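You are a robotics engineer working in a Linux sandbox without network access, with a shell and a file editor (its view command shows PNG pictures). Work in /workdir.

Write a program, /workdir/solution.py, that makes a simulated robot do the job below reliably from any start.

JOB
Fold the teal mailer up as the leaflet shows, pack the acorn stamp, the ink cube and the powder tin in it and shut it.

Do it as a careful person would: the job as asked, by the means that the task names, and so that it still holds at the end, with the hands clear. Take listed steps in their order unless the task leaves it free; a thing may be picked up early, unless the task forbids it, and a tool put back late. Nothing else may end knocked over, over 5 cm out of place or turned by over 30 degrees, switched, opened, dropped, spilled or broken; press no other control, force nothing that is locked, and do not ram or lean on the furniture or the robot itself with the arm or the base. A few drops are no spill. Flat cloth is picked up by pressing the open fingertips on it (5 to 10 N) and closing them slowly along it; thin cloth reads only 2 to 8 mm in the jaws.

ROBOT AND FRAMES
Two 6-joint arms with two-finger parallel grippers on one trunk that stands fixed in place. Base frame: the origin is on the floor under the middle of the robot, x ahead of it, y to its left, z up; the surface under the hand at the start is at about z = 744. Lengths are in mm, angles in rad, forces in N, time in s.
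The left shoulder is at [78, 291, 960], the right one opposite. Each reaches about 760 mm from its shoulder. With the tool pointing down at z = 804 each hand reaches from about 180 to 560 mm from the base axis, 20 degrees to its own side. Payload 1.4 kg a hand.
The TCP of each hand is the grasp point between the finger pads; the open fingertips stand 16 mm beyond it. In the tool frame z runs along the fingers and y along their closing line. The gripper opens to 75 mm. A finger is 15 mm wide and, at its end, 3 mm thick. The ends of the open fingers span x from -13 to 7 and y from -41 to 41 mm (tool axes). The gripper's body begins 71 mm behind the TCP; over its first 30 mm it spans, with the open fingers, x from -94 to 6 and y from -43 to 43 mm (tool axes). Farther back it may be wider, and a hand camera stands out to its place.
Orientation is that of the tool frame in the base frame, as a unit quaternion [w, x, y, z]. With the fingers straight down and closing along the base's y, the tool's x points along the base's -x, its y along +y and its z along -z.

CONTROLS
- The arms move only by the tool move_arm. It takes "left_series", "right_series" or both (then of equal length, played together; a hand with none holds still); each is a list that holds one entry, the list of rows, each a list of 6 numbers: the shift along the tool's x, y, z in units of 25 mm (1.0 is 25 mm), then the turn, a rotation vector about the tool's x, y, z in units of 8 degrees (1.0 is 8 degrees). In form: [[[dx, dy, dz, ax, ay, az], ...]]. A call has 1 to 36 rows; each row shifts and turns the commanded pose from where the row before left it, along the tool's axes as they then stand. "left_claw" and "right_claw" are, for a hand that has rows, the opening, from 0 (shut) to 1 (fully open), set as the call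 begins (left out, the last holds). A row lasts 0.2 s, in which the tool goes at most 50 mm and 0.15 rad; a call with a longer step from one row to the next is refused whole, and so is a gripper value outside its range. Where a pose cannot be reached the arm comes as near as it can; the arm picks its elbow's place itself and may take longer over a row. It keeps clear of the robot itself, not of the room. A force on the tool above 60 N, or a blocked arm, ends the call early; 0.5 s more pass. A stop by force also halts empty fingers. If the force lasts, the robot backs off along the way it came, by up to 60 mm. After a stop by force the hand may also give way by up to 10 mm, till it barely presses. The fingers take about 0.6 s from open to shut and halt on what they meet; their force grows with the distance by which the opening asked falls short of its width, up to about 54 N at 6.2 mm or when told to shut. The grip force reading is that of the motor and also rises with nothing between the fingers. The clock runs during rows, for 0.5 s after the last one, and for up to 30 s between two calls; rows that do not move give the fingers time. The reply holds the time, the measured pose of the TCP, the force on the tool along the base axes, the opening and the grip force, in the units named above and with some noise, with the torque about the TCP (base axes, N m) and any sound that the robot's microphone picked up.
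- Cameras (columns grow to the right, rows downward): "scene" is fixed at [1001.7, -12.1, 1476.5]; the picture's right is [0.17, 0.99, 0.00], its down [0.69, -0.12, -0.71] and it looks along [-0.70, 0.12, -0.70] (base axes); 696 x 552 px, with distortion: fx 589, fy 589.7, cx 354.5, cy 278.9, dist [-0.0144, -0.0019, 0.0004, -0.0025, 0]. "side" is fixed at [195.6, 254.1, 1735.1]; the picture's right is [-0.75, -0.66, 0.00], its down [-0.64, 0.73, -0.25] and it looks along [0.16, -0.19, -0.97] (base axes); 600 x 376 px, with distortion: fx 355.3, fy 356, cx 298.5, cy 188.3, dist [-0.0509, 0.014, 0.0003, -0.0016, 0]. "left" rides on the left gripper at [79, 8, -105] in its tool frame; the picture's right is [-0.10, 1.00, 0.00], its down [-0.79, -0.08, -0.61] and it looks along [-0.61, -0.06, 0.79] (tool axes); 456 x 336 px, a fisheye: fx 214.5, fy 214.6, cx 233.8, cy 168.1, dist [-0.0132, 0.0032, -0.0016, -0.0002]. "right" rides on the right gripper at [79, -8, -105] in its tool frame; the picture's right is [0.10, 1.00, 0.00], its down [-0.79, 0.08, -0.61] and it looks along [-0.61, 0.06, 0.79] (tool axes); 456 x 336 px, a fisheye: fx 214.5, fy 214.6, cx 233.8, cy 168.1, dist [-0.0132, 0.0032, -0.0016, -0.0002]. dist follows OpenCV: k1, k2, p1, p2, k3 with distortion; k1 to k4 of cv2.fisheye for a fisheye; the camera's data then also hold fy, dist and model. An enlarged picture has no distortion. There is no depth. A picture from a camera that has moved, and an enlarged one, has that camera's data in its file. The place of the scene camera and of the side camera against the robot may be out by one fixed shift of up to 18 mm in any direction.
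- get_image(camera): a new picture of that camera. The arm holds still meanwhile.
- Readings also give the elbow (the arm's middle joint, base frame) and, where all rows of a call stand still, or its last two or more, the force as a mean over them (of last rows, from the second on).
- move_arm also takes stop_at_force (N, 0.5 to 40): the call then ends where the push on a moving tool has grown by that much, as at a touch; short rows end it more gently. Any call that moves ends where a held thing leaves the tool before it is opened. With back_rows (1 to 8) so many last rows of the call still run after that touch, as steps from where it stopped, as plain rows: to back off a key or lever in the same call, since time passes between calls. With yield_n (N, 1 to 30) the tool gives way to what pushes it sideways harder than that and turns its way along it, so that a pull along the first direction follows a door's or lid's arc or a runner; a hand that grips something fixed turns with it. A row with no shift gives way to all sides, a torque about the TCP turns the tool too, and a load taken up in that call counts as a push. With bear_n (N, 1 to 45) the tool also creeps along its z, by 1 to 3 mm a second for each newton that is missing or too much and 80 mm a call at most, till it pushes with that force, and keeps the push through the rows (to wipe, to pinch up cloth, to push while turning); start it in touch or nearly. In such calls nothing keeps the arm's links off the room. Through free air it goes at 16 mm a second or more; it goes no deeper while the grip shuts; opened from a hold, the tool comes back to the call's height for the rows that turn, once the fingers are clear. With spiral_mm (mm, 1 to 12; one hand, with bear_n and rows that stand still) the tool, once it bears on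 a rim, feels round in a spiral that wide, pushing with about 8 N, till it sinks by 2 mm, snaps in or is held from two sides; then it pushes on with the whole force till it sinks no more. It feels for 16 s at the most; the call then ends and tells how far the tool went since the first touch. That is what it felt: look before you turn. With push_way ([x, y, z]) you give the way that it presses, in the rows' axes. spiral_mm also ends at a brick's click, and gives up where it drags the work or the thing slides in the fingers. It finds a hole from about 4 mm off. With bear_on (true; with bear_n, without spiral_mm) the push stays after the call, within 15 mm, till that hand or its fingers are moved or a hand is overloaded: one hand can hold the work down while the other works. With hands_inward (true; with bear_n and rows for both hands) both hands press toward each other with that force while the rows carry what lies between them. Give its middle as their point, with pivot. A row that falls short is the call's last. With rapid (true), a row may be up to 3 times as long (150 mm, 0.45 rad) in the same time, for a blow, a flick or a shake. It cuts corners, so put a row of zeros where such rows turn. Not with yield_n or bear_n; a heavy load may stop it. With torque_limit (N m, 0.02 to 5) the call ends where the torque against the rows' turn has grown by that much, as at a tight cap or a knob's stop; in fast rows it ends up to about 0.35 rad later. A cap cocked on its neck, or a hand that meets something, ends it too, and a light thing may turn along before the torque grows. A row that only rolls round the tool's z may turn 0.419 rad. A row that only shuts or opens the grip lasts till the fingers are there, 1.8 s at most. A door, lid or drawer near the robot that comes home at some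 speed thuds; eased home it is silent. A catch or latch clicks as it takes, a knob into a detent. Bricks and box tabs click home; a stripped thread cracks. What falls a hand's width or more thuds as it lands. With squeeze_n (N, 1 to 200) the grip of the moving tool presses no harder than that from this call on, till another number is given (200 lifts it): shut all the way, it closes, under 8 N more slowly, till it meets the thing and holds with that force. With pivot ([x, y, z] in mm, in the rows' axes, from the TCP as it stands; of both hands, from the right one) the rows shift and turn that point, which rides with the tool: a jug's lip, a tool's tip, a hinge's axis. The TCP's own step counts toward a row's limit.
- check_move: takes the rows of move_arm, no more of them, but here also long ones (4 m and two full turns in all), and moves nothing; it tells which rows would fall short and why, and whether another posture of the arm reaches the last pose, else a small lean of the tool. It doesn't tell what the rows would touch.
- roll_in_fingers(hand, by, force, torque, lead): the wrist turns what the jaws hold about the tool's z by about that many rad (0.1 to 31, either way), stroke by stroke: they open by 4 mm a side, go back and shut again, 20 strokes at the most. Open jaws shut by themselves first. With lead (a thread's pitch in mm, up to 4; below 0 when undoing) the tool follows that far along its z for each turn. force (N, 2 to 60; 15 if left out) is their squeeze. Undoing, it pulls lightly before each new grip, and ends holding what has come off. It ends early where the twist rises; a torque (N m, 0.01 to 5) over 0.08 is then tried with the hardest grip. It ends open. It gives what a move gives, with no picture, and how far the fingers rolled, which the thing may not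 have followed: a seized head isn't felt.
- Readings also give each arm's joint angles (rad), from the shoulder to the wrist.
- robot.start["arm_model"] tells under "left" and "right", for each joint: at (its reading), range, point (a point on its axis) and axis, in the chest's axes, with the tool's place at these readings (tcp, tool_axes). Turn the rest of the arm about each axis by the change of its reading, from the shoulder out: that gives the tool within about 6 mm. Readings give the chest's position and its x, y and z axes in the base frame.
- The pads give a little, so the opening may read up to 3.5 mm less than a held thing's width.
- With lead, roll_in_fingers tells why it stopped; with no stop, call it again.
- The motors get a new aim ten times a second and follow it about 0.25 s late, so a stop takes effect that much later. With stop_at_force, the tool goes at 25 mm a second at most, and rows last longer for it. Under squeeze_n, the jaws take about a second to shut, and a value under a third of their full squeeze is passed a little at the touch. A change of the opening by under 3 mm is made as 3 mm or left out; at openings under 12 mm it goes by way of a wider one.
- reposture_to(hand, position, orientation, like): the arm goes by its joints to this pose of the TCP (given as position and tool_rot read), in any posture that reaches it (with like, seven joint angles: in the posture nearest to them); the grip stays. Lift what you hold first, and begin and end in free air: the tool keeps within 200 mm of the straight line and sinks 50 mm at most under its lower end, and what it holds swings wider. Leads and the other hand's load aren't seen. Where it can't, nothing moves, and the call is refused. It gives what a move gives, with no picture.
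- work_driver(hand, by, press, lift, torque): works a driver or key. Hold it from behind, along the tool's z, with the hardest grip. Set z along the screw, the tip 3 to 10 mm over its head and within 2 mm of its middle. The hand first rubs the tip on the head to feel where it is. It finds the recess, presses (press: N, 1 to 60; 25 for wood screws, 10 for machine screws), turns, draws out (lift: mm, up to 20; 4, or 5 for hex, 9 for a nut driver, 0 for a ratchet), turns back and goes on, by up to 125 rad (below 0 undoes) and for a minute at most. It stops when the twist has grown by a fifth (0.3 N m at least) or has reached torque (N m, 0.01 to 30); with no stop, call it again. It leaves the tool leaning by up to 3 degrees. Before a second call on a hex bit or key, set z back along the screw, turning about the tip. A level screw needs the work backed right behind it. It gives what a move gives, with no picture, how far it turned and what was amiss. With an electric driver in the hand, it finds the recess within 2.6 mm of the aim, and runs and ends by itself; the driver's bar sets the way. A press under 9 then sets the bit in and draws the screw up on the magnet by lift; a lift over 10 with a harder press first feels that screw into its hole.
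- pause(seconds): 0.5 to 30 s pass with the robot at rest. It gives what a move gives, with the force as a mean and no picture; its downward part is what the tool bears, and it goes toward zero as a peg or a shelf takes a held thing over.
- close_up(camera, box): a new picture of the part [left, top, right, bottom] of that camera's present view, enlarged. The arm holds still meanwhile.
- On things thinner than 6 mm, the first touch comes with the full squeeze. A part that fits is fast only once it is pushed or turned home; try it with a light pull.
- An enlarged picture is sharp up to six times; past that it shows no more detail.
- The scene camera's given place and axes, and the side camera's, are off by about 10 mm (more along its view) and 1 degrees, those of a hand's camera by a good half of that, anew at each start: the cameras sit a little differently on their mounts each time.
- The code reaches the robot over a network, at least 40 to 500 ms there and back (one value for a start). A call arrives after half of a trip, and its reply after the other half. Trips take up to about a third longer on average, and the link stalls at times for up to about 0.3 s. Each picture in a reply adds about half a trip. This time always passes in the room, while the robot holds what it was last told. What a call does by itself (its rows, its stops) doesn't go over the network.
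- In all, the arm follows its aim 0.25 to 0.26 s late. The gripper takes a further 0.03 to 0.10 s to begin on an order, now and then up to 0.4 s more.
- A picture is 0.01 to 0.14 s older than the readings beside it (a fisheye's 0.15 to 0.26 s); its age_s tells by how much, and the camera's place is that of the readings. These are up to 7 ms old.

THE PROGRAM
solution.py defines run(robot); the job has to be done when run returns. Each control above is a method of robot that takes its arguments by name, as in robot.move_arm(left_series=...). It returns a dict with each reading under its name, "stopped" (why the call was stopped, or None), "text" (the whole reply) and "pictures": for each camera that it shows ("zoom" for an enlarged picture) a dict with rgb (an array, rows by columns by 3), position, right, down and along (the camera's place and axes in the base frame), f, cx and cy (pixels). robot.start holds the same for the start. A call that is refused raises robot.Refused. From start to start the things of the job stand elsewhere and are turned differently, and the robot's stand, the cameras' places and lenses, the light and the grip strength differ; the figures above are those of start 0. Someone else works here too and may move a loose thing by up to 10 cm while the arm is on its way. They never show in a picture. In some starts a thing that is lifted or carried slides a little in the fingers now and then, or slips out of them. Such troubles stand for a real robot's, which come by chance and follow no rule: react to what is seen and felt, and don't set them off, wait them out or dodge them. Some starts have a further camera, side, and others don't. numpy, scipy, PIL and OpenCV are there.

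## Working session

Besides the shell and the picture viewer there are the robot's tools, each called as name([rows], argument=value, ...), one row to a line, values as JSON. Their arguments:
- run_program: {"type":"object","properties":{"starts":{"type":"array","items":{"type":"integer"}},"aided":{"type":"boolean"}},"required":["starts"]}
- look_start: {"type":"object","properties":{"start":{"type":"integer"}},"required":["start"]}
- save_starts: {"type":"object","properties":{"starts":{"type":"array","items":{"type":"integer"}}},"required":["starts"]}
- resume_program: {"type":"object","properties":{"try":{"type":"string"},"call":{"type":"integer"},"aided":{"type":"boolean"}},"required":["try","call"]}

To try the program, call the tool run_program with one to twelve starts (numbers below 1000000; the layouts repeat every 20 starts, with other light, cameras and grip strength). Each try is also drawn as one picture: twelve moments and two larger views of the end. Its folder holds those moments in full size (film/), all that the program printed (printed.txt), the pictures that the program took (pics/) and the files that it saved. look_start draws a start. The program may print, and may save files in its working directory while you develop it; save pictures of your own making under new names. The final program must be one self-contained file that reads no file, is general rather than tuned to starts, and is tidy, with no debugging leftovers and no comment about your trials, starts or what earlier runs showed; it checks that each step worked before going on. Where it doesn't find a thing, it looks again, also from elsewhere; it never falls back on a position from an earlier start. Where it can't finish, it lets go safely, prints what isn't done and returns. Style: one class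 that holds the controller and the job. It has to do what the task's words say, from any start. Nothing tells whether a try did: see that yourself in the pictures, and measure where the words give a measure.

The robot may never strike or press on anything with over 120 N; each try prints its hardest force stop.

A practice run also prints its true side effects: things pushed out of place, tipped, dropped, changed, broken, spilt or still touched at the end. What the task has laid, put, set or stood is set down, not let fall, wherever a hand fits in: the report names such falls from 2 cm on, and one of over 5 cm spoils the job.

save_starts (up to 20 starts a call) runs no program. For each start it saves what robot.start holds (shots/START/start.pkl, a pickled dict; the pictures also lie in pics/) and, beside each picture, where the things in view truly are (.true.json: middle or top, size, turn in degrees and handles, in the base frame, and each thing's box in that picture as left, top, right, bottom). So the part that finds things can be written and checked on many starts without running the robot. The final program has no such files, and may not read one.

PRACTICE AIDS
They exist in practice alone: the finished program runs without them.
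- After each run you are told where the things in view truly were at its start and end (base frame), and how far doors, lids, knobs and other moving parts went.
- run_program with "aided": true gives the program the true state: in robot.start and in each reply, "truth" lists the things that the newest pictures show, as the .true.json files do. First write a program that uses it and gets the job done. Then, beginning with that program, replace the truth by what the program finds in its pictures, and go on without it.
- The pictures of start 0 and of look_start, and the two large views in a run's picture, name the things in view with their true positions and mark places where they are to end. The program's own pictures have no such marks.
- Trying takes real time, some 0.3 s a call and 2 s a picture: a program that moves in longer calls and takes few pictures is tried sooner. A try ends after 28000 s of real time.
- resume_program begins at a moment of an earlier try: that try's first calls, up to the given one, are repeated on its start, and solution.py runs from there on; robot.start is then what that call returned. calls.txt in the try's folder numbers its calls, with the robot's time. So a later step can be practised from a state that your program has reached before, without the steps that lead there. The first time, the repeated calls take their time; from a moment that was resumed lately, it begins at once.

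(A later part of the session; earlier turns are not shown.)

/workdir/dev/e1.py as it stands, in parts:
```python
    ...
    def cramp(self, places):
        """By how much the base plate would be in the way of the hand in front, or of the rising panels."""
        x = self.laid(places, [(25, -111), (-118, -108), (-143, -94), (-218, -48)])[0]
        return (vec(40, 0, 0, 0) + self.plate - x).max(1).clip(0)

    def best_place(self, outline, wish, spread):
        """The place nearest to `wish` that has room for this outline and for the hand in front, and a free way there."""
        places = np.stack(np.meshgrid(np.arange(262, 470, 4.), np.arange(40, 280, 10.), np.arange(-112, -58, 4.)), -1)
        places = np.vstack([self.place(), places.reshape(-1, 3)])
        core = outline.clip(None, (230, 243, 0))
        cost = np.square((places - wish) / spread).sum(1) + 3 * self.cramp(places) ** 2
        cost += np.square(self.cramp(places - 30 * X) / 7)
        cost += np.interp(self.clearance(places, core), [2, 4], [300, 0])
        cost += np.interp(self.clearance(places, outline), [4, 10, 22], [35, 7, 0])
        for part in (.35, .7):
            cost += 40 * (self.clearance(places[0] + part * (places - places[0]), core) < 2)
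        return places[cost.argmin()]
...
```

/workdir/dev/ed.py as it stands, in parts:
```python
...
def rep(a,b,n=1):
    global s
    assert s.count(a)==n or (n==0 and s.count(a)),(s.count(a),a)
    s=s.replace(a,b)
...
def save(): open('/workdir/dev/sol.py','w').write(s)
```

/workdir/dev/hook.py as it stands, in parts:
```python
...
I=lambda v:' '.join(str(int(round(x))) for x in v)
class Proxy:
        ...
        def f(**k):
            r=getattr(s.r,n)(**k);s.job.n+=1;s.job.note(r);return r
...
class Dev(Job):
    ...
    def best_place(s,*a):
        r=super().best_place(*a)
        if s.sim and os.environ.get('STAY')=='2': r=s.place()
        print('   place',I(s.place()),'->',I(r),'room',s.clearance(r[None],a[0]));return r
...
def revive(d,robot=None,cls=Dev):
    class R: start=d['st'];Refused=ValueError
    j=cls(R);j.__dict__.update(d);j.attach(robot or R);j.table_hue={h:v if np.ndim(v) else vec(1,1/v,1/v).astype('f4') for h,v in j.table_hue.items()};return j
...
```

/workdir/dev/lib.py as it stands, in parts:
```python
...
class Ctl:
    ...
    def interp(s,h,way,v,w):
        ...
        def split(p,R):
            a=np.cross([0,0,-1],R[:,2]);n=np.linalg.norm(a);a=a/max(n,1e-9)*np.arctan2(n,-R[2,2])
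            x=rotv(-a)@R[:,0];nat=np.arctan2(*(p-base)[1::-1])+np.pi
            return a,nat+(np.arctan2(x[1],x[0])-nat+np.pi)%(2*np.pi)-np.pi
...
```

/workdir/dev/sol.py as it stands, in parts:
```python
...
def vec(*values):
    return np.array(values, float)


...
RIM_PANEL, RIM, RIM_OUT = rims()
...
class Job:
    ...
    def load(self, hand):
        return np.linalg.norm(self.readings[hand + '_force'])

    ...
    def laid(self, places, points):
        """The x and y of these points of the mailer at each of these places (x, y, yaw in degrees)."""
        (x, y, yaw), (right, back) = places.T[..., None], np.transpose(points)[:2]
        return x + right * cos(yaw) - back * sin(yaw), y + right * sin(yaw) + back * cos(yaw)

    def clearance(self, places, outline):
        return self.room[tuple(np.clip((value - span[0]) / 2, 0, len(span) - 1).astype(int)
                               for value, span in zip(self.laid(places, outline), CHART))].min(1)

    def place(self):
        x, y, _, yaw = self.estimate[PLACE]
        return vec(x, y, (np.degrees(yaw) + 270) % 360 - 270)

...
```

```bash
cd /workdir && cat dev/hook.py dev/exp.py dev/s dev/o dev/ed.py solution.py; ls dev runs | tail -150
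```

```text
"""development wrapper round sol.Job: logging, checkpoints, truth"""
import sys,os,glob,pickle,time
import sol
from sol import *
np.set_printoptions(precision=1,suppress=True,linewidth=200)
TN={'front':'front wall','back':'back wall','lid':'lid','tuck':'tuck flap'}
for h in HANDS: TN.update({h+' wing':h+' lid wing',h+' front ear':h+' front ear',h+' back ear':h+' back ear',h+' outer':h+' outer wall',h+' top':h+' wall top',h+' inner':h+' inner wall'})
short=lambda n:''.join(w[0] for w in n.split())
I=lambda v:' '.join(str(int(round(x))) for x in v)
class Proxy:
    def __init__(s,r,job): s.r=r;s.job=job;s.start=r.start;s.Refused=r.Refused
    def __getattr__(s,n):
        def f(**k):
            r=getattr(s.r,n)(**k);s.job.n+=1;s.job.note(r);return r
        return f
LOW={'move','go','to','shift','grip','sweep','hold','unhold','hold_floor','look','inspect','where','park','f','<lambda>'}
class Dev(Job):
    cheat=False;quiet=False
    def __init__(s,robot):
        s.n=0;s.truth={};s.old={};s.done=[];s.nl=0;super().__init__(robot);s.attach(robot);s.z0=s.truth['']['centre'][2] if s.truth else 0
    def attach(s,r): s.sim=r if type(r).__name__=='Sim' else None;s.robot=Proxy(r,s);s.note(r.start)
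    def state(s): return {k:v for k,v in s.__dict__.items() if k not in('robot','sim','labels','cam','debug')}
    def note(s,r):
        for t in r.get('truth') or []: s.truth[t['name'].replace('teal mailer','').strip()]=t
    def where(s):
        f=sys._getframe(1)
        while f.f_code.co_name in LOW: f=f.f_back
        return f.f_lineno
    def ang(s,full=False):
        if not s.truth: return ''
        d={short(k):round(t['now']) for k,t in s.truth.items() if 'now' in t}
        t=s.truth[''];d.update(zip(['X','Y','Z','yaw','tilt'],map(round,list(t['centre'])+[t['yaw'],t['tilt']])))
        Q=rot(np.radians(t['yaw'])*Z)
        for n in THINGS:
            if n in s.truth and np.linalg.norm(p:=np.subtract(s.truth[n]['centre'],t['centre'])@Q)<110: d.update(zip([n[0].upper()+c for c in 'xyzt'],map(round,[*p,s.truth[n].get('tilt',0)])))
        old={} if full else s.old;ch={k:v for k,v in d.items() if abs(v-old.get(k,0))>1};s.old={**old,**ch}
        return ' '.join(f'{k}={v}' for k,v in ch.items())+(' {'+s.sim.flush()+'}' if s.sim else '').replace(' {}','')
    def send(s,poses,options):
        r=super().send(poses,options)
        if r: print('  STOP',s.n,r[:220])
        for l in s.readings['text'].split('\n'):
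            if l.startswith('heard'): print('  ',l)
        return r
    def solve(s,h,aim):
        p=super().solve(h,aim);q=s.posture[h];t,R=s.corrected(h,*s.chain(h,q))
        s.give=np.maximum(s.give,[np.linalg.norm(t+R@aim.tip-aim.point),np.degrees(np.linalg.norm(rotvec(R@aim.axes.T)))]);return p
    give=np.zeros(2)
    def move(s,aims,*a,**k):
        s.give=np.zeros(2)
        try: super().move(aims,*a,**k)
        finally:
            o,Q=s.frame();an=s.ang();t=''
            for h in aims:
                e=s.tip(h)-(s.aims[h].point-o)@Q
                if an or not s.sim or abs(e).max()>5: t+=f' {h[0].upper()} {I(s.tip(h))} e {I(e)} F {I(s.readings[h+"_force"]@Q)} g{s.gap(h):.0f}'
            if s.give[0]>2 or s.give[1]>5: t+=' GIVE '+I(s.give)
            if t and not s.quiet: print(f' {s.where()}'+('' if s.sim else f'#{s.n}')+t,'|',an)
    def true_place(s):
        t=s.truth[''];a=np.radians(t['yaw']);a+=round((s.estimate[PLACE][3]-a)/np.pi)*np.pi
        return np.r_[t['centre'][:2],s.z0,a]
    def true_folds(s): return np.array([s.truth['']['tilt']*(s.fold('floor')>0)]+[s.truth.get(TN[n],{}).get('now',0)*(n!='back' or s.fold('floor')==0) for n in list(PANELS)[1:]])
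    def develop(s,c): return c and super().develop(c)
    def fit(s,*a): r=super().fit(*a);s.shares.append(r[4]);return r
    def look(s,name,*a,**k):
        if s.sim:
            if not s.fold('floor'): s.estimate[PLACE]=s.true_place()
            s.folds=s.true_folds();return True
        s.shares=[];pre=pickle.dumps(s.state());p0=s.estimate[PLACE].copy();t0=s.tip(name) if name in HANDS else ZERO
        ok=super().look(name,*a,**k);s.nl+=1
        pickle.dump((pre,s.raw,(name,None,a,k),s.truth),open(f'look{s.nl:03d}.pkl','wb'))
        cv2.imwrite(f's{s.nl:03d}_{s.where()}.png',s.overlay(s.raw,name))
        tf=s.true_folds() if s.truth else s.folds
        if not s.quiet: print(f' {s.where()} look{s.nl} {name[0].upper()}','/'.join('%.2f'%x for x in s.shares),'' if ok else 'BAD','d',I((s.estimate[PLACE]-p0)*[1,1,1,57]),'tip',I(s.tip(name)-t0) if name in HANDS else '',*[f'{short(n)}={s.fold(n):.0f}({tf[NUMBER[n]]:.0f})' for n in PANELS if abs(s.fold(n)-tf[NUMBER[n]])>(3.5 if s.play[NUMBER[n]] else 9) or not s.truth and s.play[NUMBER[n]]])
        return ok
    def picture(s,name,box=None):
        if s.sim: return
        class R:
            def get_image(_,**k): r=real.get_image(**k);s.raw=r['pictures'][name];return r
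            def close_up(_,**k): r=real.close_up(**k);s.raw=r['pictures']['zoom'];return r
        real=s.robot;s.robot=R()
        try: return super().picture(name,box)
        finally: s.robot=real
    def placed(s,raw,name):
        class R: get_image=staticmethod(lambda **k:dict(pictures={name:raw}))
        real=s.robot;s.robot=R
        try: return Job.picture(s,name)
        finally: s.robot=real
    def overlay(s,raw,name):
        c=s.placed(raw,name);_,_,P,_,outer=s.edges(c,s.folds);im=cv2.resize(raw['rgb'][...,::-1],None,fx=2,fy=2,interpolation=cv2.INTER_CUBIC)
        for p,o in zip(project(c,P),outer): cv2.circle(im,tuple(np.clip(p*2+1,-9,9999).astype(int).tolist()),1,(0,0,255) if o else (0,255,255),-1)
        return im
    def state(s): return {k:v for k,v in s.__dict__.items() if k not in('robot','sim','labels','cam','debug','raw')}
    def let_go(s):
        e=sys.exc_info()[1]
        if e: print('TROUBLE',s.n,e);s.troubles=getattr(s,'troubles',[])+[f'{len(s.done)}:{str(e)[:30]}'];s.shot([(-60,25),(-150,25)],260)
        super().let_go()
    def calibrate(s,h):
        if not s.sim: super().calibrate(h)
    def find_mailer(s):
        if s.sim: s.park(*HANDS);s.look(LEFT)
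        else: super().find_mailer()
    def survey(s):
        if not s.sim: return super().survey()
        s.room=np.full([len(c) for c in CHART],99.)
    def lay_out(s):
        if s.sim and os.environ.get('STAY'): return s.survey()
        super().lay_out()
    def best_place(s,*a):
        r=super().best_place(*a)
        if s.sim and os.environ.get('STAY')=='2': r=s.place()
        print('   place',I(s.place()),'->',I(r),'room',s.clearance(r[None],a[0]));return r
    def find_thing(s,c,n,*a):
        t=s.truth.get(n)
        if s.sim: return Thing(1,vec(*t['centre'][:2],s.z0+5),None if n==TIN else t['yaw'],t['size'][:2])
        r=super().find_thing(c,n,*a);s.nl+=1;pickle.dump((pickle.dumps(s.state()),s.raw,(n,a),s.truth),open(f'find{s.nl:03d}.pkl','wb'))
        print('   find',s.nl,n,r and f'{r.match:.2f} {I(r.foot[:2])} {I(r.sides)} a{r.angle and round(r.angle)}',t and I(t['centre'][:2]));return r
    def shot(s,views=((-60,25),),r=200,cam=None):
        if s.sim: return s.sim.shot('',views)
        cam=cam or ('side' if 'side' in s.cams else 'scene');c=s.cams[cam];P=s.frame()[0]+40*Z;u,v=project(c,P);r=r*c['f']/np.linalg.norm(P-c['position']);H,W=c['shape'];a=r*W/H
        s.nl+=1;cv2.imwrite(f'c{s.nl:03d}.png',s.robot.close_up(camera=cam,box=[int(max(0,u-a)),int(max(0,v-r)),int(min(W,u+a)),int(min(H,v+r))])['pictures']['zoom']['rgb'][...,::-1])
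def start(robot,cls=Dev):
    if not robot.start.get('clock'):
        j=cls(robot);j.cams={n:dict(c,rgb=0,shape=c['rgb'].shape[:2]) for n,c in robot.start['pictures'].items()};j.st={k:v for k,v in robot.start.items() if k!='pictures'};return j
    best=[]
    for f in sorted(glob.glob('/workdir/runs/*/ck_*.pkl'))[::-1]:
        if abs(float(f.split('_')[-1][:-4])-robot.start['clock'])>3: continue
        d=pickle.load(open(f,'rb'));e=max(np.abs(np.subtract(d['readings'][h+'_position'],robot.start[h+'_position'])).max() for h in HANDS);best.append((round(e/.5),len(best),f,d))
    if best and min(best)[0]<8:
        print('resume',min(best)[:3]);j=revive(min(best)[3],robot,cls);j.readings=robot.start;return j
    raise RuntimeError('no checkpoint %s %s'%(robot.start['clock'],[b[:3] for b in best]))
def revive(d,robot=None,cls=Dev):
    class R: start=d['st'];Refused=ValueError
    j=cls(R);j.__dict__.update(d);j.attach(robot or R);j.table_hue={h:v if np.ndim(v) else vec(1,1/v,1/v).astype('f4') for h,v in j.table_hue.items()};return j
def play(j,last=None,save=None):
    for i,(name,step) in enumerate(j.steps()):
        if j.done and i<=[n for n,_ in j.steps()].index(j.done[-1]): continue
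        print(f'== {i} {name}, from call {j.n}')
        try: j.attempt(step) if hasattr(j,'attempt') else step()
        except Trouble as e:
            print('FAILED',i,name,j.troubles);return False
        j.done.append(name);j.readings=j.robot.pause(seconds=.5);print('  ',j.ang(True))
        if save: save(i)
        else: pickle.dump(j.state(),open(f'ck_{j.n}_{j.readings["clock"]}.pkl','wb'))
        if i==last: break
    if last is None: j.let_go()
    print('OK to',i,'call',j.n,'clock',j.readings['clock'],getattr(j,'troubles',''));return True
from hook import *
def run(robot): play(start(robot))
#!/bin/bash
cd /workdir/dev; OMP_NUM_THREADS=1 python sim.py "$@" 2>&1 | cut -c1-${W:-170}
#!/bin/bash
# o RUN FROMSTAGE [TOSTAGE]: only lines with changes/looks
sed -n "/^== $2 /,/^== ${3:-99} /p" /workdir/runs/$1*/out.txt | grep -v '| *$' | sed 's/ e [-0-9 ]* F/ F/' | cut -c1-${W:-130}
s=open('/workdir/dev/sol.py').read()
def rep(a,b,n=1):
    global s
    assert s.count(a)==n or (n==0 and s.count(a)),(s.count(a),a)
    s=s.replace(a,b)
def method(name,text):
    """replace a method (or add it before steps)"""
    global s
    import re
    m=re.search(r'    def %s\(.*?(?=\n    def |\n    # ----|\n\ndef |\Z)'%name,s,re.S)
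    text=text.strip('\n')+'\n' if text else ''
    if m: s=s[:m.start()]+text+s[m.end()+(not text):]
    else: i=s.index('    def steps(');s=s[:i]+text+'\n'+s[i:]
def save(): open('/workdir/dev/sol.py','w').write(s)
import sys,io,contextlib,traceback
sys.path.insert(0,'/workdir/dev')
def run(robot):
    import exp
    o=io.StringIO()
    with contextlib.redirect_stdout(o):
        try: exp.run(robot)
        except Exception: print(traceback.format_exc())
    open('out.txt','w').write(o.getvalue())
    print(*o.getvalue().split('\n')[-3:],sep='\n')
job_old2.py
job_old3.py
kin.py
l
lib.py
mont.py
o
reach.py
rect.py
relook.py
rg.py
s
showlog.py
sim.py
sol.py
sol_60.py
sol_65.py
sol_69.py
sol_71.py
sol_73.py
stiff.py
t_cal.py
t_f.py
t_h.py
t_it.py
t_it2.py
t_k.py
t_k2.py
t_needle.py
t_off.py
t_reach.py
t_sh.py
t_sv.py
t_w.py
t_x.py
top.py
vis.py

runs:
002_start5
003_start5
004_start0
005_start0
006_start14
007_start14
008_start14
009_start14
010_start14
011_start14
012_start14
013_start14
014_start14
015_start14
016_start14
017_start14
018_start14
019_start14
020_start14
021_start14
022_start14
023_start14
024_start14
025_start14
026_start14
027_start14
028_start14
029_start14
030_start14
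031_start14
032_start14
033_start14
034_start14
035_start14
036_start14
037_start14
038_start14
039_start14
040_start14
041_start14
042_start14
043_start14
044_start14
045_start14
046_start14
047_start14
048_start14
049_start14
050_start114
050_start34
050_start54
050_start6
050_start74
050_start94
051_start34
051_start6
051_start94
052_start34
052_start54
052_start74
053_start34
053_start54
054_start34
054_start54
055_start34
056_start34
057_start34
058_start34
059_start34
060_start34
061_start23
061_start24
061_start25
061_start27
061_start29
061_start31
061_start37
062_start41
062_start42
062_start46
063_start41
064_start46
065_start46
067_start42
067_start46
067_start51
068_start42
068_start44
068_start46
068_start51
069_start46
070_start60
070_start61
070_start64
070_start67
070_start68
071_start60
071_start61
071_start64
071_start67
071_start68
071_start69
072_start61
073_start70
073_start75
073_start81
073_start84
073_start88
073_start89
074_start84
0_sim
```

```bash
cd /workdir && time dev/s > /tmp/full.txt; grep -E '^==|TROUBLE|STOP|FAILED|OK to|Error|Traceback|place' /tmp/full.txt; tail -4 /tmp/full.txt
```

```text
== 0 find the mailer, from call 0
== 1 lay the mailer out, from call 2
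   place 374 121 -84 -> 378 130 -84 room [99.]
== 2 raise the front wall, from call 4
   place 360 120 -84 -> 378 130 -84 room [99.]
== 3 raise the back wall, from call 33
== 4 crease the front wall, from call 55
== 5 fold the right ears, from call 73
== 6 fold the left ears, from call 97
== 7 square the walls, from call 121
== 8 raise the left side, from call 129
== 9 crease the left side, from call 145
== 10 roll the left side, from call 153
== 11 raise the right side, from call 170
== 12 crease the right side, from call 191
== 13 roll the right side, from call 199
== 14 find the things, from call 216
   place 377 129 -84 -> 382 110 -84 room [99.]
== 15 pack the acorn stamp, from call 222
== 16 pack the ink cube, from call 237
== 17 pack the powder tin, from call 252
== 18 shut the lid, from call 267
OK to 18 call 339 clock 577.1 
 1477 R 5 -45 57 e 5 -3 -4 F 0 0 13 g2 |  {Rpad-/l:8 Rpad+/l:5 floor/tf:5}
   fw=81 bw=91 l=90 tf=89 llw=87 lfe=90 lbe=90 low=90 lwt=82 liw=98 rlw=89 rfe=90 rbe=90 row=90 rwt=82 riw=98 X=382 Y=133 Z=737 yaw=-83 Ax=40 Az=12 Ix=-7 Iz=11 Px=-54 Pz=
OK to 18 call 339 clock 577.1 
real 77
real	1m17.417s
user	1m15.095s
sys	0m2.235s
```

```bash
cd /workdir && cat > dev/t_bp.py <<'E'
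import sys,glob,pickle
from hook import *
for run in sys.argv[1:]:
    fs=sorted(glob.glob(f'/workdir/runs/{run}*/ck_*.pkl'),key=lambda f:int(f.split('ck_')[1].split('_')[0]))
    d0,d=[pickle.load(open(f,'rb')) for f in fs[:2]]
    j=revive(d);p1=j.place();j.estimate=d0['estimate']
    print(run,'was laid at',I(p1))
    for plate in (158,165,172):
        j.plate=plate
        g=j.best_place(np.vstack([RIM, (25, -119, 0), (-25, -119, 0)]), vec(380, 130, -84), vec(30, 60, 12));print('      cramp',j.cramp(g[None]),'core',j.clearance(g[None],RIM.clip(None,(230,243,0))))
E
cd dev && python t_bp.py 073_start84 073_start70 073_start75 073_start81 071_start60 071_start67 071_start64 071_start61
```

```text
073_start84 was laid at 282 173 -60
   place 247 171 -64 -> 310 200 -80 room [0.]
      cramp [0.] core [4.4]
   place 247 171 -64 -> 310 200 -80 room [0.]
      cramp [0.] core [4.4]
   place 247 171 -64 -> 306 230 -72 room [0.]
      cramp [5.2] core [4.]
073_start70 was laid at 307 87 -71
   place 286 107 -74 -> 326 90 -112 room [10.]
      cramp [0.] core [10.]
   place 286 107 -74 -> 326 90 -112 room [10.]
      cramp [0.] core [10.]
   place 286 107 -74 -> 326 90 -112 room [10.]
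      cramp [0.] core [10.]
073_start75 was laid at 335 191 -76
   place 324 120 -78 -> 330 210 -80 room [22.]
      cramp [0.] core [28.]
   place 324 120 -78 -> 334 190 -72 room [19.6]
      cramp [0.] core [20.]
   place 324 120 -78 -> 334 190 -72 room [19.6]
      cramp [0.] core [20.]
073_start81 was laid at 344 135 -85
   place 287 73 -83 -> 334 130 -84 room [23.2]
      cramp [0.] core [34.]
   place 287 73 -83 -> 334 120 -80 room [22.]
      cramp [0.] core [25.2]
   place 287 73 -83 -> 334 120 -80 room [22.]
      cramp [0.] core [25.2]
071_start60 was laid at 369 170 -71
   place 345 237 -63 -> 362 170 -72 room [22.8]
      cramp [0.] core [22.8]
   place 345 237 -63 -> 362 170 -72 room [22.8]
      cramp [0.] core [22.8]
   place 345 237 -63 -> 362 170 -72 room [22.8]
      cramp [0.] core [22.8]
071_start67 was laid at 326 172 -73
   place 291 280 -55 -> 334 170 -72 room [20.8]
      cramp [0.] core [20.8]
   place 291 280 -55 -> 334 170 -72 room [20.8]
      cramp [0.] core [20.8]
   place 291 280 -55 -> 338 170 -72 room [18.8]
      cramp [0.] core [20.]
071_start64 was laid at 276 184 -62
   place 247 170 -64 -> 322 200 -80 room [0.]
      cramp [0.] core [4.]
   place 247 170 -64 -> 322 200 -80 room [0.]
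      cramp [0.] core [4.]
   place 247 170 -64 -> 322 200 -80 room [0.]
      cramp [0.] core [4.]
071_start61 was laid at 328 132 -81
   place 287 72 -83 -> 338 90 -100 room [22.4]
      cramp [0.] core [36.4]
   place 287 72 -83 -> 338 110 -80 room [16.4]
      cramp [0.] core [18.8]
   place 287 72 -83 -> 338 110 -76 room [16.]
      cramp [0.] core [20.8]
```

```bash
cd /workdir && cat > dev/t_bp.py <<'E'
import sys,glob,pickle
from hook import *
ims=[]
for run in sys.argv[1:]:
    fs=sorted(glob.glob(f'/workdir/runs/{run}*/ck_*.pkl'),key=lambda f:int(f.split('ck_')[1].split('_')[0]))
    d0,d=[pickle.load(open(f,'rb')) for f in fs[:2]]
    j=revive(d);p1=j.place();j.estimate=d0['estimate'];j.plate=158
    g=j.best_place(np.vstack([RIM, (25, -119, 0), (-25, -119, 0)]), vec(380, 130, -84), vec(30, 60, 12));print('      cramp',j.cramp(g[None]),'core',j.clearance(g[None],RIM.clip(None,(230,243,0))))
    im=cv2.cvtColor(cv2.resize((np.minimum(j.room,25)*10).astype('u1'),None,fx=2,fy=2),cv2.COLOR_GRAY2BGR)
    for p,c in((j.place(),(255,0,0)),(g,(0,0,255)),(p1,(0,160,0))):
        for x,y in zip(*[a[0] for a in j.laid(p[None],RIM)]): cv2.circle(im,(int(y+300),int(x-130)),1,c,-1)
    ims.append(im[:600,100:750][::-1,::-1])
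ims+=[ims[0]*0]*(-len(ims)%2)
cv2.imwrite('/workdir/v/a.png',np.vstack([np.hstack(ims[i:i+2]) for i in range(0,len(ims),2)]))
E
cd dev && python t_bp.py 073_start84 073_start70 073_start75 071_start64; python - <<'E'
import json,glob
for s in (4,10,15):
    f=sorted(glob.glob(f'/workdir/shots/{s}/pics/*scene.true.json'))[0]
    d=json.load(open(f))
    d=d if isinstance(d,list) else d.get('things',d)
    print(s,[(t['name'],t.get('centre'),t.get('size'),t.get('yaw'),t.get('tilt')) for t in d if 'teal' not in t['name'] or t['name']=='teal mailer'])
E
```

```text
   place 247 171 -64 -> 310 200 -80 room [0.]
      cramp [0.] core [4.4]
   place 286 107 -74 -> 326 90 -112 room [10.]
      cramp [0.] core [10.]
   place 324 120 -78 -> 330 210 -80 room [22.]
      cramp [0.] core [28.]
   place 247 170 -64 -> 322 200 -80 room [0.]
      cramp [0.] core [4.]
4 [('teal mailer', [251.0, 174.0, 749.0], [191.0, 108.0, 3.0], -63.0, 0), ('acorn stamp', [490.0, -180.0, 766.0], [50.0, 38.0, 20.0], -143.0, 0), ('ink cube', [449.0, -119.0, 764.0], [33.0, 33.0, 17.0], -157.0, 0), ('powder tin', [418.0, -51.0, 765.0], [41.0, 41.0, 19.0], -139.0, 0)]
10 [('teal mailer', [282.0, 106.0, 736.0], [191.0, 108.0, 3.0], -75.0, 0), ('acorn stamp', [470.0, -326.0, 752.0], [50.0, 38.0, 20.0], -150.0, 0), ('ink cube', [437.0, -262.0, 751.0], [34.0, 34.0, 19.0], -164.0, 0), ('powder tin', [414.0, -194.0, 750.0], [43.0, 43.0, 17.0], -146.0, 0), ('stamp set parts board', [441.0, -261.0, 738.0], [116.0, 223.0, 8.0], -156.0, 0)]
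15 [('teal mailer', [312.0, 124.0, 735.0], [191.0, 108.0, 3.0], -78.0, 0), ('acorn stamp', [291.0, -231.0, 752.0], [50.0, 38.0, 20.0], 81.0, 0), ('ink cube', [362.0, -245.0, 751.0], [37.0, 37.0, 18.0], 67.0, 0), ('powder tin', [430.0, -270.0, 751.0], [42.0, 42.0, 18.0], 85.0, 0), ('stamp set parts board', [361.0, -249.0, 738.0], [111.0, 225.0, 8.0], 75.0, 0)]
```

View /workdir/v/a.png

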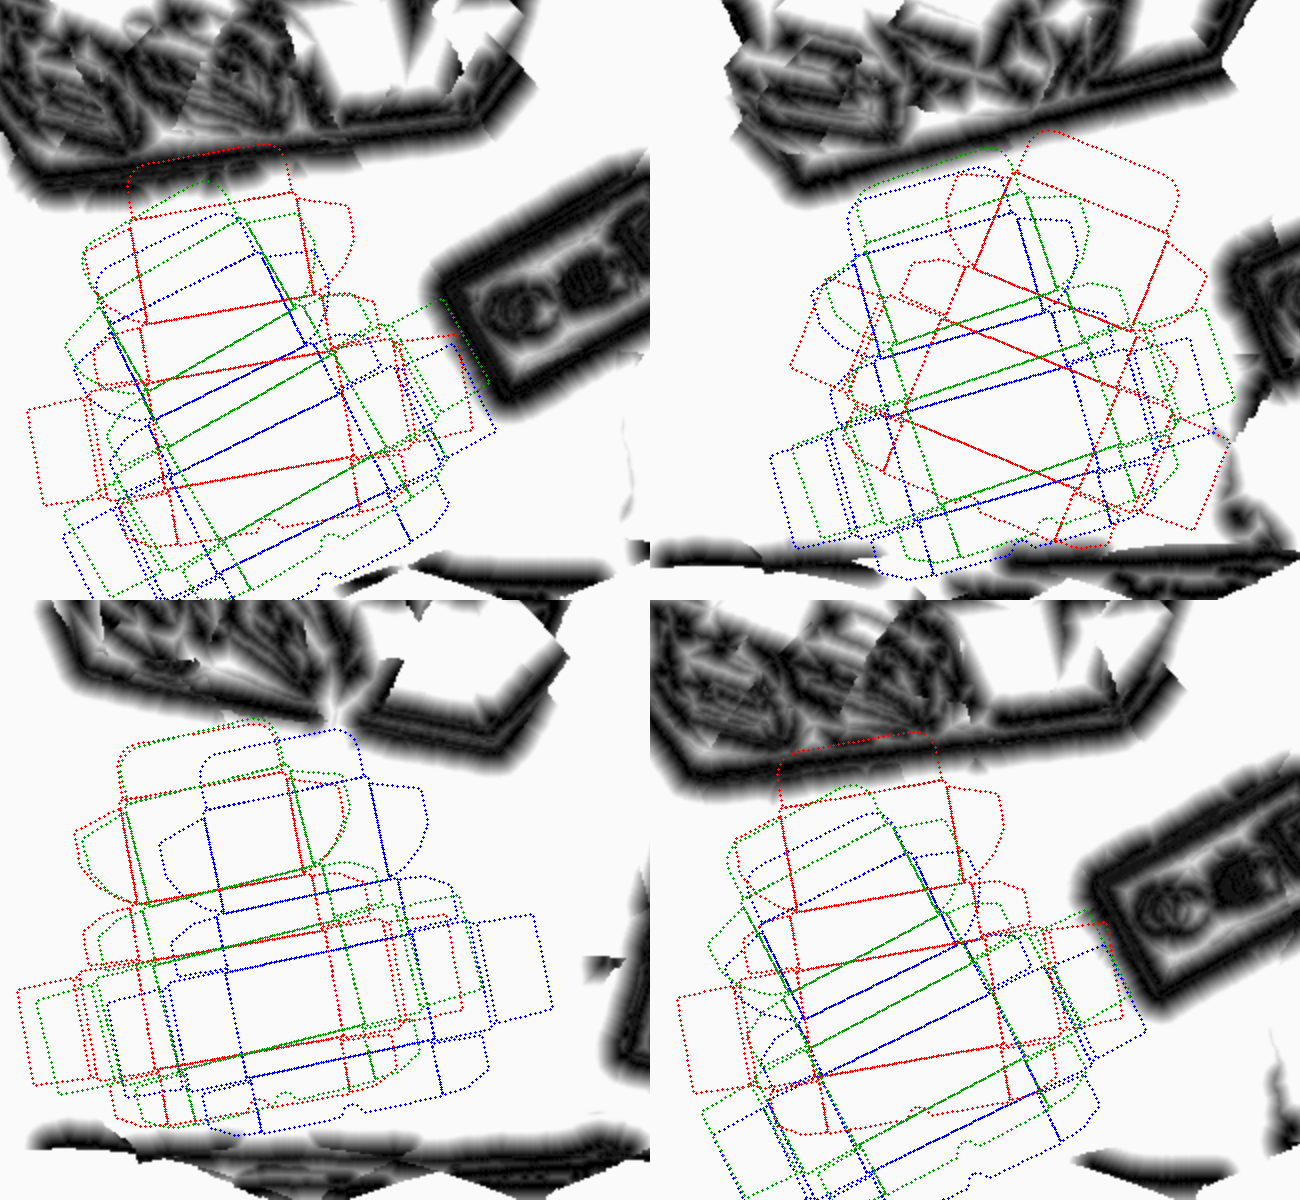

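```bash
cd /workdir && cut -c1-150 runs/074_start84/out.txt | head -60; W=150 dev/o 073_start84 1 3 | head -70; ls runs/074_start84 | head -30
```

```text
resume (1, 0, '/workdir/runs/073_start84/ck_64_110.3.pkl')
-- 1 2.5 7 13
down tip [ 0.3  0.1 -0.4] F 3 0 8 lean 0 2 roll 0 give 0 0 bw -0.0 fw 0.0 yaw -59.0
in tip [ 0.2 -1.  -0.3] F 3 -5 5 lean 1 4 roll 0 give 0 2 bw -0.0 fw 0.0 yaw -59.0
4 tip [-1.4  3.7 -1.4] F 2 -4 -1 lean 4 5 roll -1 give 0 3 bw 3.3 fw 0.5 yaw -60.0
8 tip [-2.3  4.2 -0.9] F 2 -5 -2 lean 6 4 roll 0 give 1 5 bw 6.7 fw 2.1 yaw -60.0
12 tip [-3.4  4.2 -1.2] F 2 -5 -1 lean 7 4 roll 0 give 0 4 bw 10.1 fw 3.5 yaw -60.0
-- 1 6 7 0
  STOP 81 left hand out of reach, approached as far as the arm can: row 1 (row 1: the arm would meet the robot's body; short by 4.0 mm and 0.017 rad)
  STOP 83 left hand out of reach, approached as far as the arm can: row 2 (row 2: the arm would meet the robot's body; short by 18.0 mm and 0.087 rad)
  STOP 85 left hand out of reach, approached as far as the arm can: row 1 (row 1: the arm would meet the robot's body; short by 21.0 mm and 0.052 rad)
down tip [-0.3 -1.1  0.1] F 2 2 5 lean 3 2 roll 9 give 1 12 bw -0.0 fw 0.6 yaw -60.0
in tip [-0.5  3.1  0.2] F 1 -7 2 lean 3 7 roll 3 give 0 5 bw 0.1 fw 0.6 yaw -60.0
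4 tip [-2.1  3.9 -0.2] F 1 -5 -1 lean 4 9 roll 0 give 0 5 bw 3.8 fw 0.6 yaw -61.0
8 tip [-2.7  4.3  1.5] F -3 -5 0 lean 0 7 roll 1 give 1 8 bw 7.9 fw 2.4 yaw -61.0
12 tip [-3.5  4.6  1.2] F -4 -6 0 lean 0 8 roll 1 give 1 9 bw 11.2 fw 3.9 yaw -61.0
  STOP 95 left hand out of reach, approached as far as the arm can: row 2 (row 2: the arm would meet the robot's body; short by 4.0 mm and 0.017 rad)
-- 0.7 3 7 13
  STOP 98 left hand out of reach, approached as far as the arm can: row 1 (row 1: the arm would meet the robot's body; short by 4.0 mm and 0.052 rad)
down tip [ 0.7 -1.3  0.6] F 2 -2 7 lean -2 1 roll 1 give 0 3 bw -0.1 fw 0.0 yaw -61.0
in tip [-0.3  4.2 -0.3] F 2 -6 -1 lean 0 4 roll 0 give 0 0 bw -0.0 fw -0.0 yaw -62.0
4 tip [-0.4  4.  -0.2] F 0 -5 -2 lean 0 4 roll 0 give 0 0 bw 3.7 fw 0.6 yaw -62.0
8 tip [-1.2  4.2  0.5] F 1 -6 -2 lean 3 4 roll 0 give 0 1 bw 7.2 fw 2.3 yaw -62.0
12 tip [-2.   4.5 -0.5] F 3 -6 -1 lean 5 4 roll 0 give 0 1 bw 10.5 fw 3.6 yaw -62.0
-- 1 2.5 7 0
down tip [ 0.9  0.7 -0.6] F -1 0 5 lean 0 3 roll 0 give 0 0 bw -0.0 fw 0.6 yaw -62.0
in tip [ 0.4  4.3 -0.4] F 1 -7 1 lean 0 4 roll 0 give 0 0 bw -0.0 fw 0.6 yaw -62.0
4 tip [-1.5  4.7  0.5] F -1 -7 -1 lean 0 4 roll 0 give 0 2 bw 4.1 fw 0.7 yaw -63.0
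8 tip [-2.5  5.1  1. ] F -2 -6 0 lean 0 4 roll 0 give 0 4 bw 7.7 fw 2.4 yaw -63.0
12 tip [-3.2  5.   0.5] F -3 -8 1 lean 0 4 roll 0 give 1 6 bw 11.0 fw 4.0 yaw -64.0
-- 0.7 3 7 13
down tip [1.2 1.9 0.2] F -1 -2 2 lean -1 3 roll 0 give 0 2 bw -0.1 fw -0.0 yaw -64.0
in tip [-0.   5.4 -0.1] F 1 -5 -1 lean 0 4 roll 0 give 0 0 bw -0.1 fw -0.0 yaw -64.0
8 tip [-1.6  5.8 -0.2] F 2 -6 -1 lean 2 4 roll 0 give 0 0 bw 7.1 fw 2.1 yaw -64.0
14 tip [-3.2  6.1 -0.5] F 2 -7 -2 lean 6 5 roll 0 give 0 0 bw 12.0 fw 4.5 yaw -65.0
20 tip [ 2.4 22.6  0.9] F 0 0 0 lean 10 9 roll 0 give 0 0 bw 0.1 fw 0.0 yaw -65.0
26 tip [ 3.5 26.1  0.1] F -2 -1 -1 lean 13 10 roll 0 give 0 0 bw 0.1 fw 0.0 yaw -65.0
32 tip [ 3.7 25.3  0.3] F 0 -1 0 lean 13 10 roll 0 give 0 0 bw 0.1 fw 0.0 yaw -65.0
40 tip [ 2.8 24.7 -0.1] F -2 -3 0 lean 13 10 roll 0 give 0 0 bw 0.1 fw 0.0 yaw -65.0
== 1 lay the mailer out, from call 28
   find 12 acorn stamp 0.78 481 -192 52 42 a37 490 -180
   find 13 ink cube 0.93 439 -129 37 37 a22 449 -119
   find 14 powder tin 1.00 408 -61 44 44 aNone 418 -51
   place 247 171 -64 -> 280 190 -60 room [12.]
 804 look15 L 0.96  d -2 0 0 0 tip 0 1 -2
 806#49 L 155 -36 -1 F 2 -11 8 g0 | X=257 Y=181 yaw=-60
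 770#50 L 151 -17 -1 F 2 -11 8 g0 | X=265 Y=191 yaw=-57
 770#51 L 151 -11 -1 F -1 -12 9 g0 | X=267 Y=193
 811 look16 L 0.96  d -7 3 0 -2 tip 9 9 -1
 804 look17 L 0.95  d 2 1 0 -1 tip -2 -3 0
 806#59 L -90 138 -1 F -5 -3 12 g0 | X=285 Y=180
 770#60 L -85 139 0 F -4 -1 11 g0 | X=288 Y=177 yaw=-59
 811 look18 L 0.97  d 10 -13 0 3 tip -10 3 0
   X=288 Y=177 Z=749 yaw=-59
== 2 raise the front wall, from call 64
 899 look19 R 0.90  d 8 0 -1 1 tip -5 -11 -1
 868 look20 L 0.86  d -5 1 0 0 tip 3 5 0
 872#75 L 30 6 147 F 0 -1 0 g75 GIVE 1 8 | Y=179
 912 look21 L 0.95  d 0 1 0 -1 tip 2 0 0
 868 look22 L 0.88  d -1 0 0 0 tip 1 0 0
 870#84 L 31 -106 0 F 3 -6 0 g75 | yaw=-61
 872#85 L 30 4 151 F 4 2 1 g75 GIVE 1 6 | Y=181
 912 look23 L 0.95  d 0 2 0 -1 tip 2 -1 0
 868 look24 L 0.89  d 0 1 0 0 tip 1 0 0
 912 look25 L 0.93  d 0 1 0 -1 tip 1 -1 0
 868 look26 L 0.93  d 0 1 0 0 tip 1 0 0
 870#104 L 30 -106 0 F 0 -7 -1 g75 | Y=185 yaw=-63
 872#105 L 30 11 149 F -2 -2 0 g75 | X=290 Y=188
 912 look27 L 0.97  d 1 3 0 -2 tip 4 -1 0
 868 look28 L 0.95  d 1 2 0 0 tip 2 -1 0
 870#114 L 30 -106 0 F -2 -8 -2 g75 | Y=190 yaw=-65
 912 look29 L 0.97  d 1 2 0 -1 tip 3 -1 0
TROUBLE 119 the front edge doesn't come up
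 1458#125 R 138 110 129 F -1 -2 -2 g10 GIVE 0 6 | Y=185 yaw=-67
 1468 look31 L 0.81  d 1 -6 0 -2 tip -5 -3 0
 899 look32 R 0.93  d -1 0 0 0 tip 1 1 0
  STOP 136 left hand out of reach, approached as far as the arm can: row 2 (row 2: the arm would meet the robot's body; short by 17.0 mm and 0.105 rad
  STOP 138 left hand out of reach, approached as far as the arm can: row 1 (row 1: the arm would meet the robot's body; short by 18.0 mm and 0.105 rad
  STOP 140 left hand out of reach, approached as far as the arm can: row 1 (row 1: the arm would meet the robot's body; short by 19.0 mm and 0.052 rad
 868 look33 L 0.83  d 1 1 0 0 tip 1 -1 0
 872#146 L 33 7 147 F -2 -2 -1 g75 GIVE 1 7 | X=292 Y=187
 912 look34 L 0.95  d 0 1 0 -1 tip 2 0 0
  STOP 152 left hand out of reach, approached as far as the arm can: row 1 (row 1: the arm would meet the robot's body; short by 9.0 mm and 0.052 rad)
  STOP 154 left hand out of reach, approached as far as the arm can: row 1 (row 1: the arm would meet the robot's body; short by 9.0 mm and 0.07 rad)
  STOP 156 left hand out of reach, approached as far as the arm can: row 1 (row 1: the arm would meet the robot's body; short by 8.0 mm and 0.052 rad)
 868 look35 L 0.86  d 0 1 0 0 tip 1 0 0
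 870#161 L 31 -107 0 F 1 -5 -2 g75 GIVE 1 6 | yaw=-69
 872#162 L 32 4 149 F -1 -2 -1 g75 | Y=189
 912 look36 L 0.95  d 1 1 0 -1 tip 2 -1 0
 868 look37 L 0.82  d 0 1 0 0 tip 1 -1 0
 872#172 L 33 6 150 F -1 -3 -2 g75 | Y=191
 912 look38 L 0.96  d 0 1 0 -1 tip 1 0 0
  STOP 178 left hand out of reach, approached as far as the arm can: row 1 (row 1: the arm would meet the robot's body; short by 3.0 mm and 0.017 rad)
  STOP 179 left hand out of reach, approached as far as the arm can: row 1 (row 1: the arm would meet the robot's body; short by 6.0 mm and 0.035 rad)
  STOP 180 left hand out of reach, approached as far as the arm can: row 1 (row 1: the arm would meet the robot's body; short by 5.0 mm and 0.035 rad)
  STOP 182 left hand out of reach, approached as far as the arm can: row 2 (row 2: the arm would meet the robot's body; short by 17.0 mm and 0.07 rad)
 868 look39 L 0.95  d 1 1 0 0 tip 1 -1 0
 870#187 L 26 -104 0 F -1 -4 0 g75 GIVE 1 13 | X=297 yaw=-71
 872#188 L 27 -1 148 F -1 -5 2 g75 GIVE 1 7 | bw=65 fw=6 X=329 Y=204 Z=798 tilt=66
 874#189 L 27 -8 167 F -1 -3 -1 g75 | bw=24 fw=1 X=302 Y=195 Z=771 tilt=24
 912 look40 L 0.96  d 4 2 0 -2 tip 3 -4 0
 917#193 L 24 -110 44 F -2 0 2 g53 | bw=22 Z=769 tilt=22
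 918#194 L 26 3 132 F -2 -4 -1 g53 | bw=68 row=2 fw=3 X=331 Y=205 Z=799 tilt=68
 848#195 L 27 8 131 F 1 1 1 g2 | fw=8
 924#196 L 27 -32 99 F 1 2 3 g2 | bw=39 fw=43 X=309 Y=197 Z=783 tilt=39
 927#200 L 28 -54 32 F 3 1 -1 g2 | bw=14 fw=89 X=297 Y=192 Z=749 tilt=0
   place 294 191 -72 -> 340 230 -80 room [16.4]
 757#201 L -4 -2 32 F -1 -2 1 g2 | bw=18 X=340 Y=232 yaw=-79
 930#203 L 27 -68 28 F 0 1 2 g2 | fw=62 X=342
calls.txt
film
film.png
look019.pkl
look020.pkl
look021.pkl
look022.pkl
look023.pkl
look024.pkl
out.txt
pics
printed.txt
s019_4.png
s020_12.png
s021_12.png
s022_12.png
s023_12.png
s024_12.png
solution.py
```

```bash
cd /workdir/dev && python - <<'E'
from ed import *
rep("""np.arange(-112, -58, 4.)), -1)""","""np.arange(-96, -58, 4.)), -1)""")
rep("""        cost += np.square(self.cramp(places - 30 * X) / 7)
        cost += np.interp(self.clearance(places, core), [2, 4], [300, 0])
""","""        cost += np.square(self.cramp(places - 30 * X) / 8)
        cost += np.interp(self.clearance(places, core), [2, 4], [300, 0])
        touches = [self.clearance(places, outline.clip(None, (230, y, 0))) < 3 for y in range(247, 270, 5)]
        cost += 20 * np.maximum.accumulate(touches).sum(0)
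""")
save()
E
time python t_bp.py 073_start84 073_start70 073_start75 071_start64;
```

```text
   place 247 171 -64 -> 298 190 -76 room [2.]
      cramp [1.7] core [4.]
   place 286 107 -74 -> 306 80 -72 room [10.]
      cramp [0.] core [16.8]
   place 324 120 -78 -> 330 210 -80 room [22.]
      cramp [0.] core [28.]
   place 247 170 -64 -> 298 190 -76 room [2.]
      cramp [1.7] core [6.4]
real	0m8.540s
user	0m6.062s
sys	0m2.636s
```

View /workdir/v/a.png

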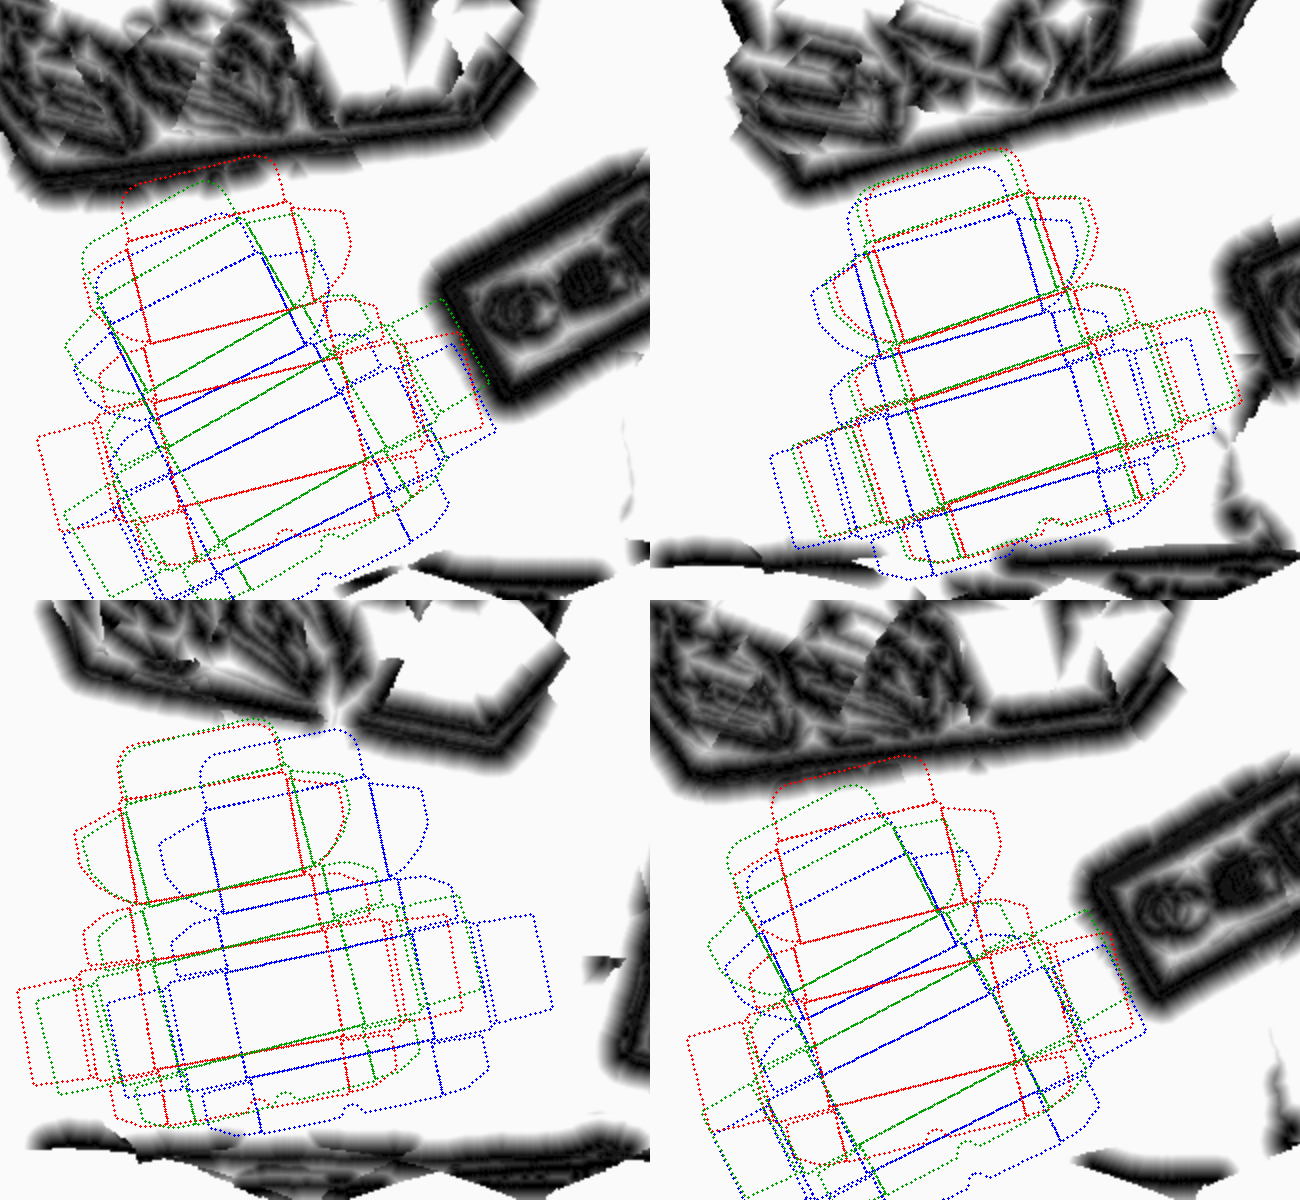

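```bash
cd /workdir && cp dev/sol.py dev/sol_75.py
```

```text
(no output)
```

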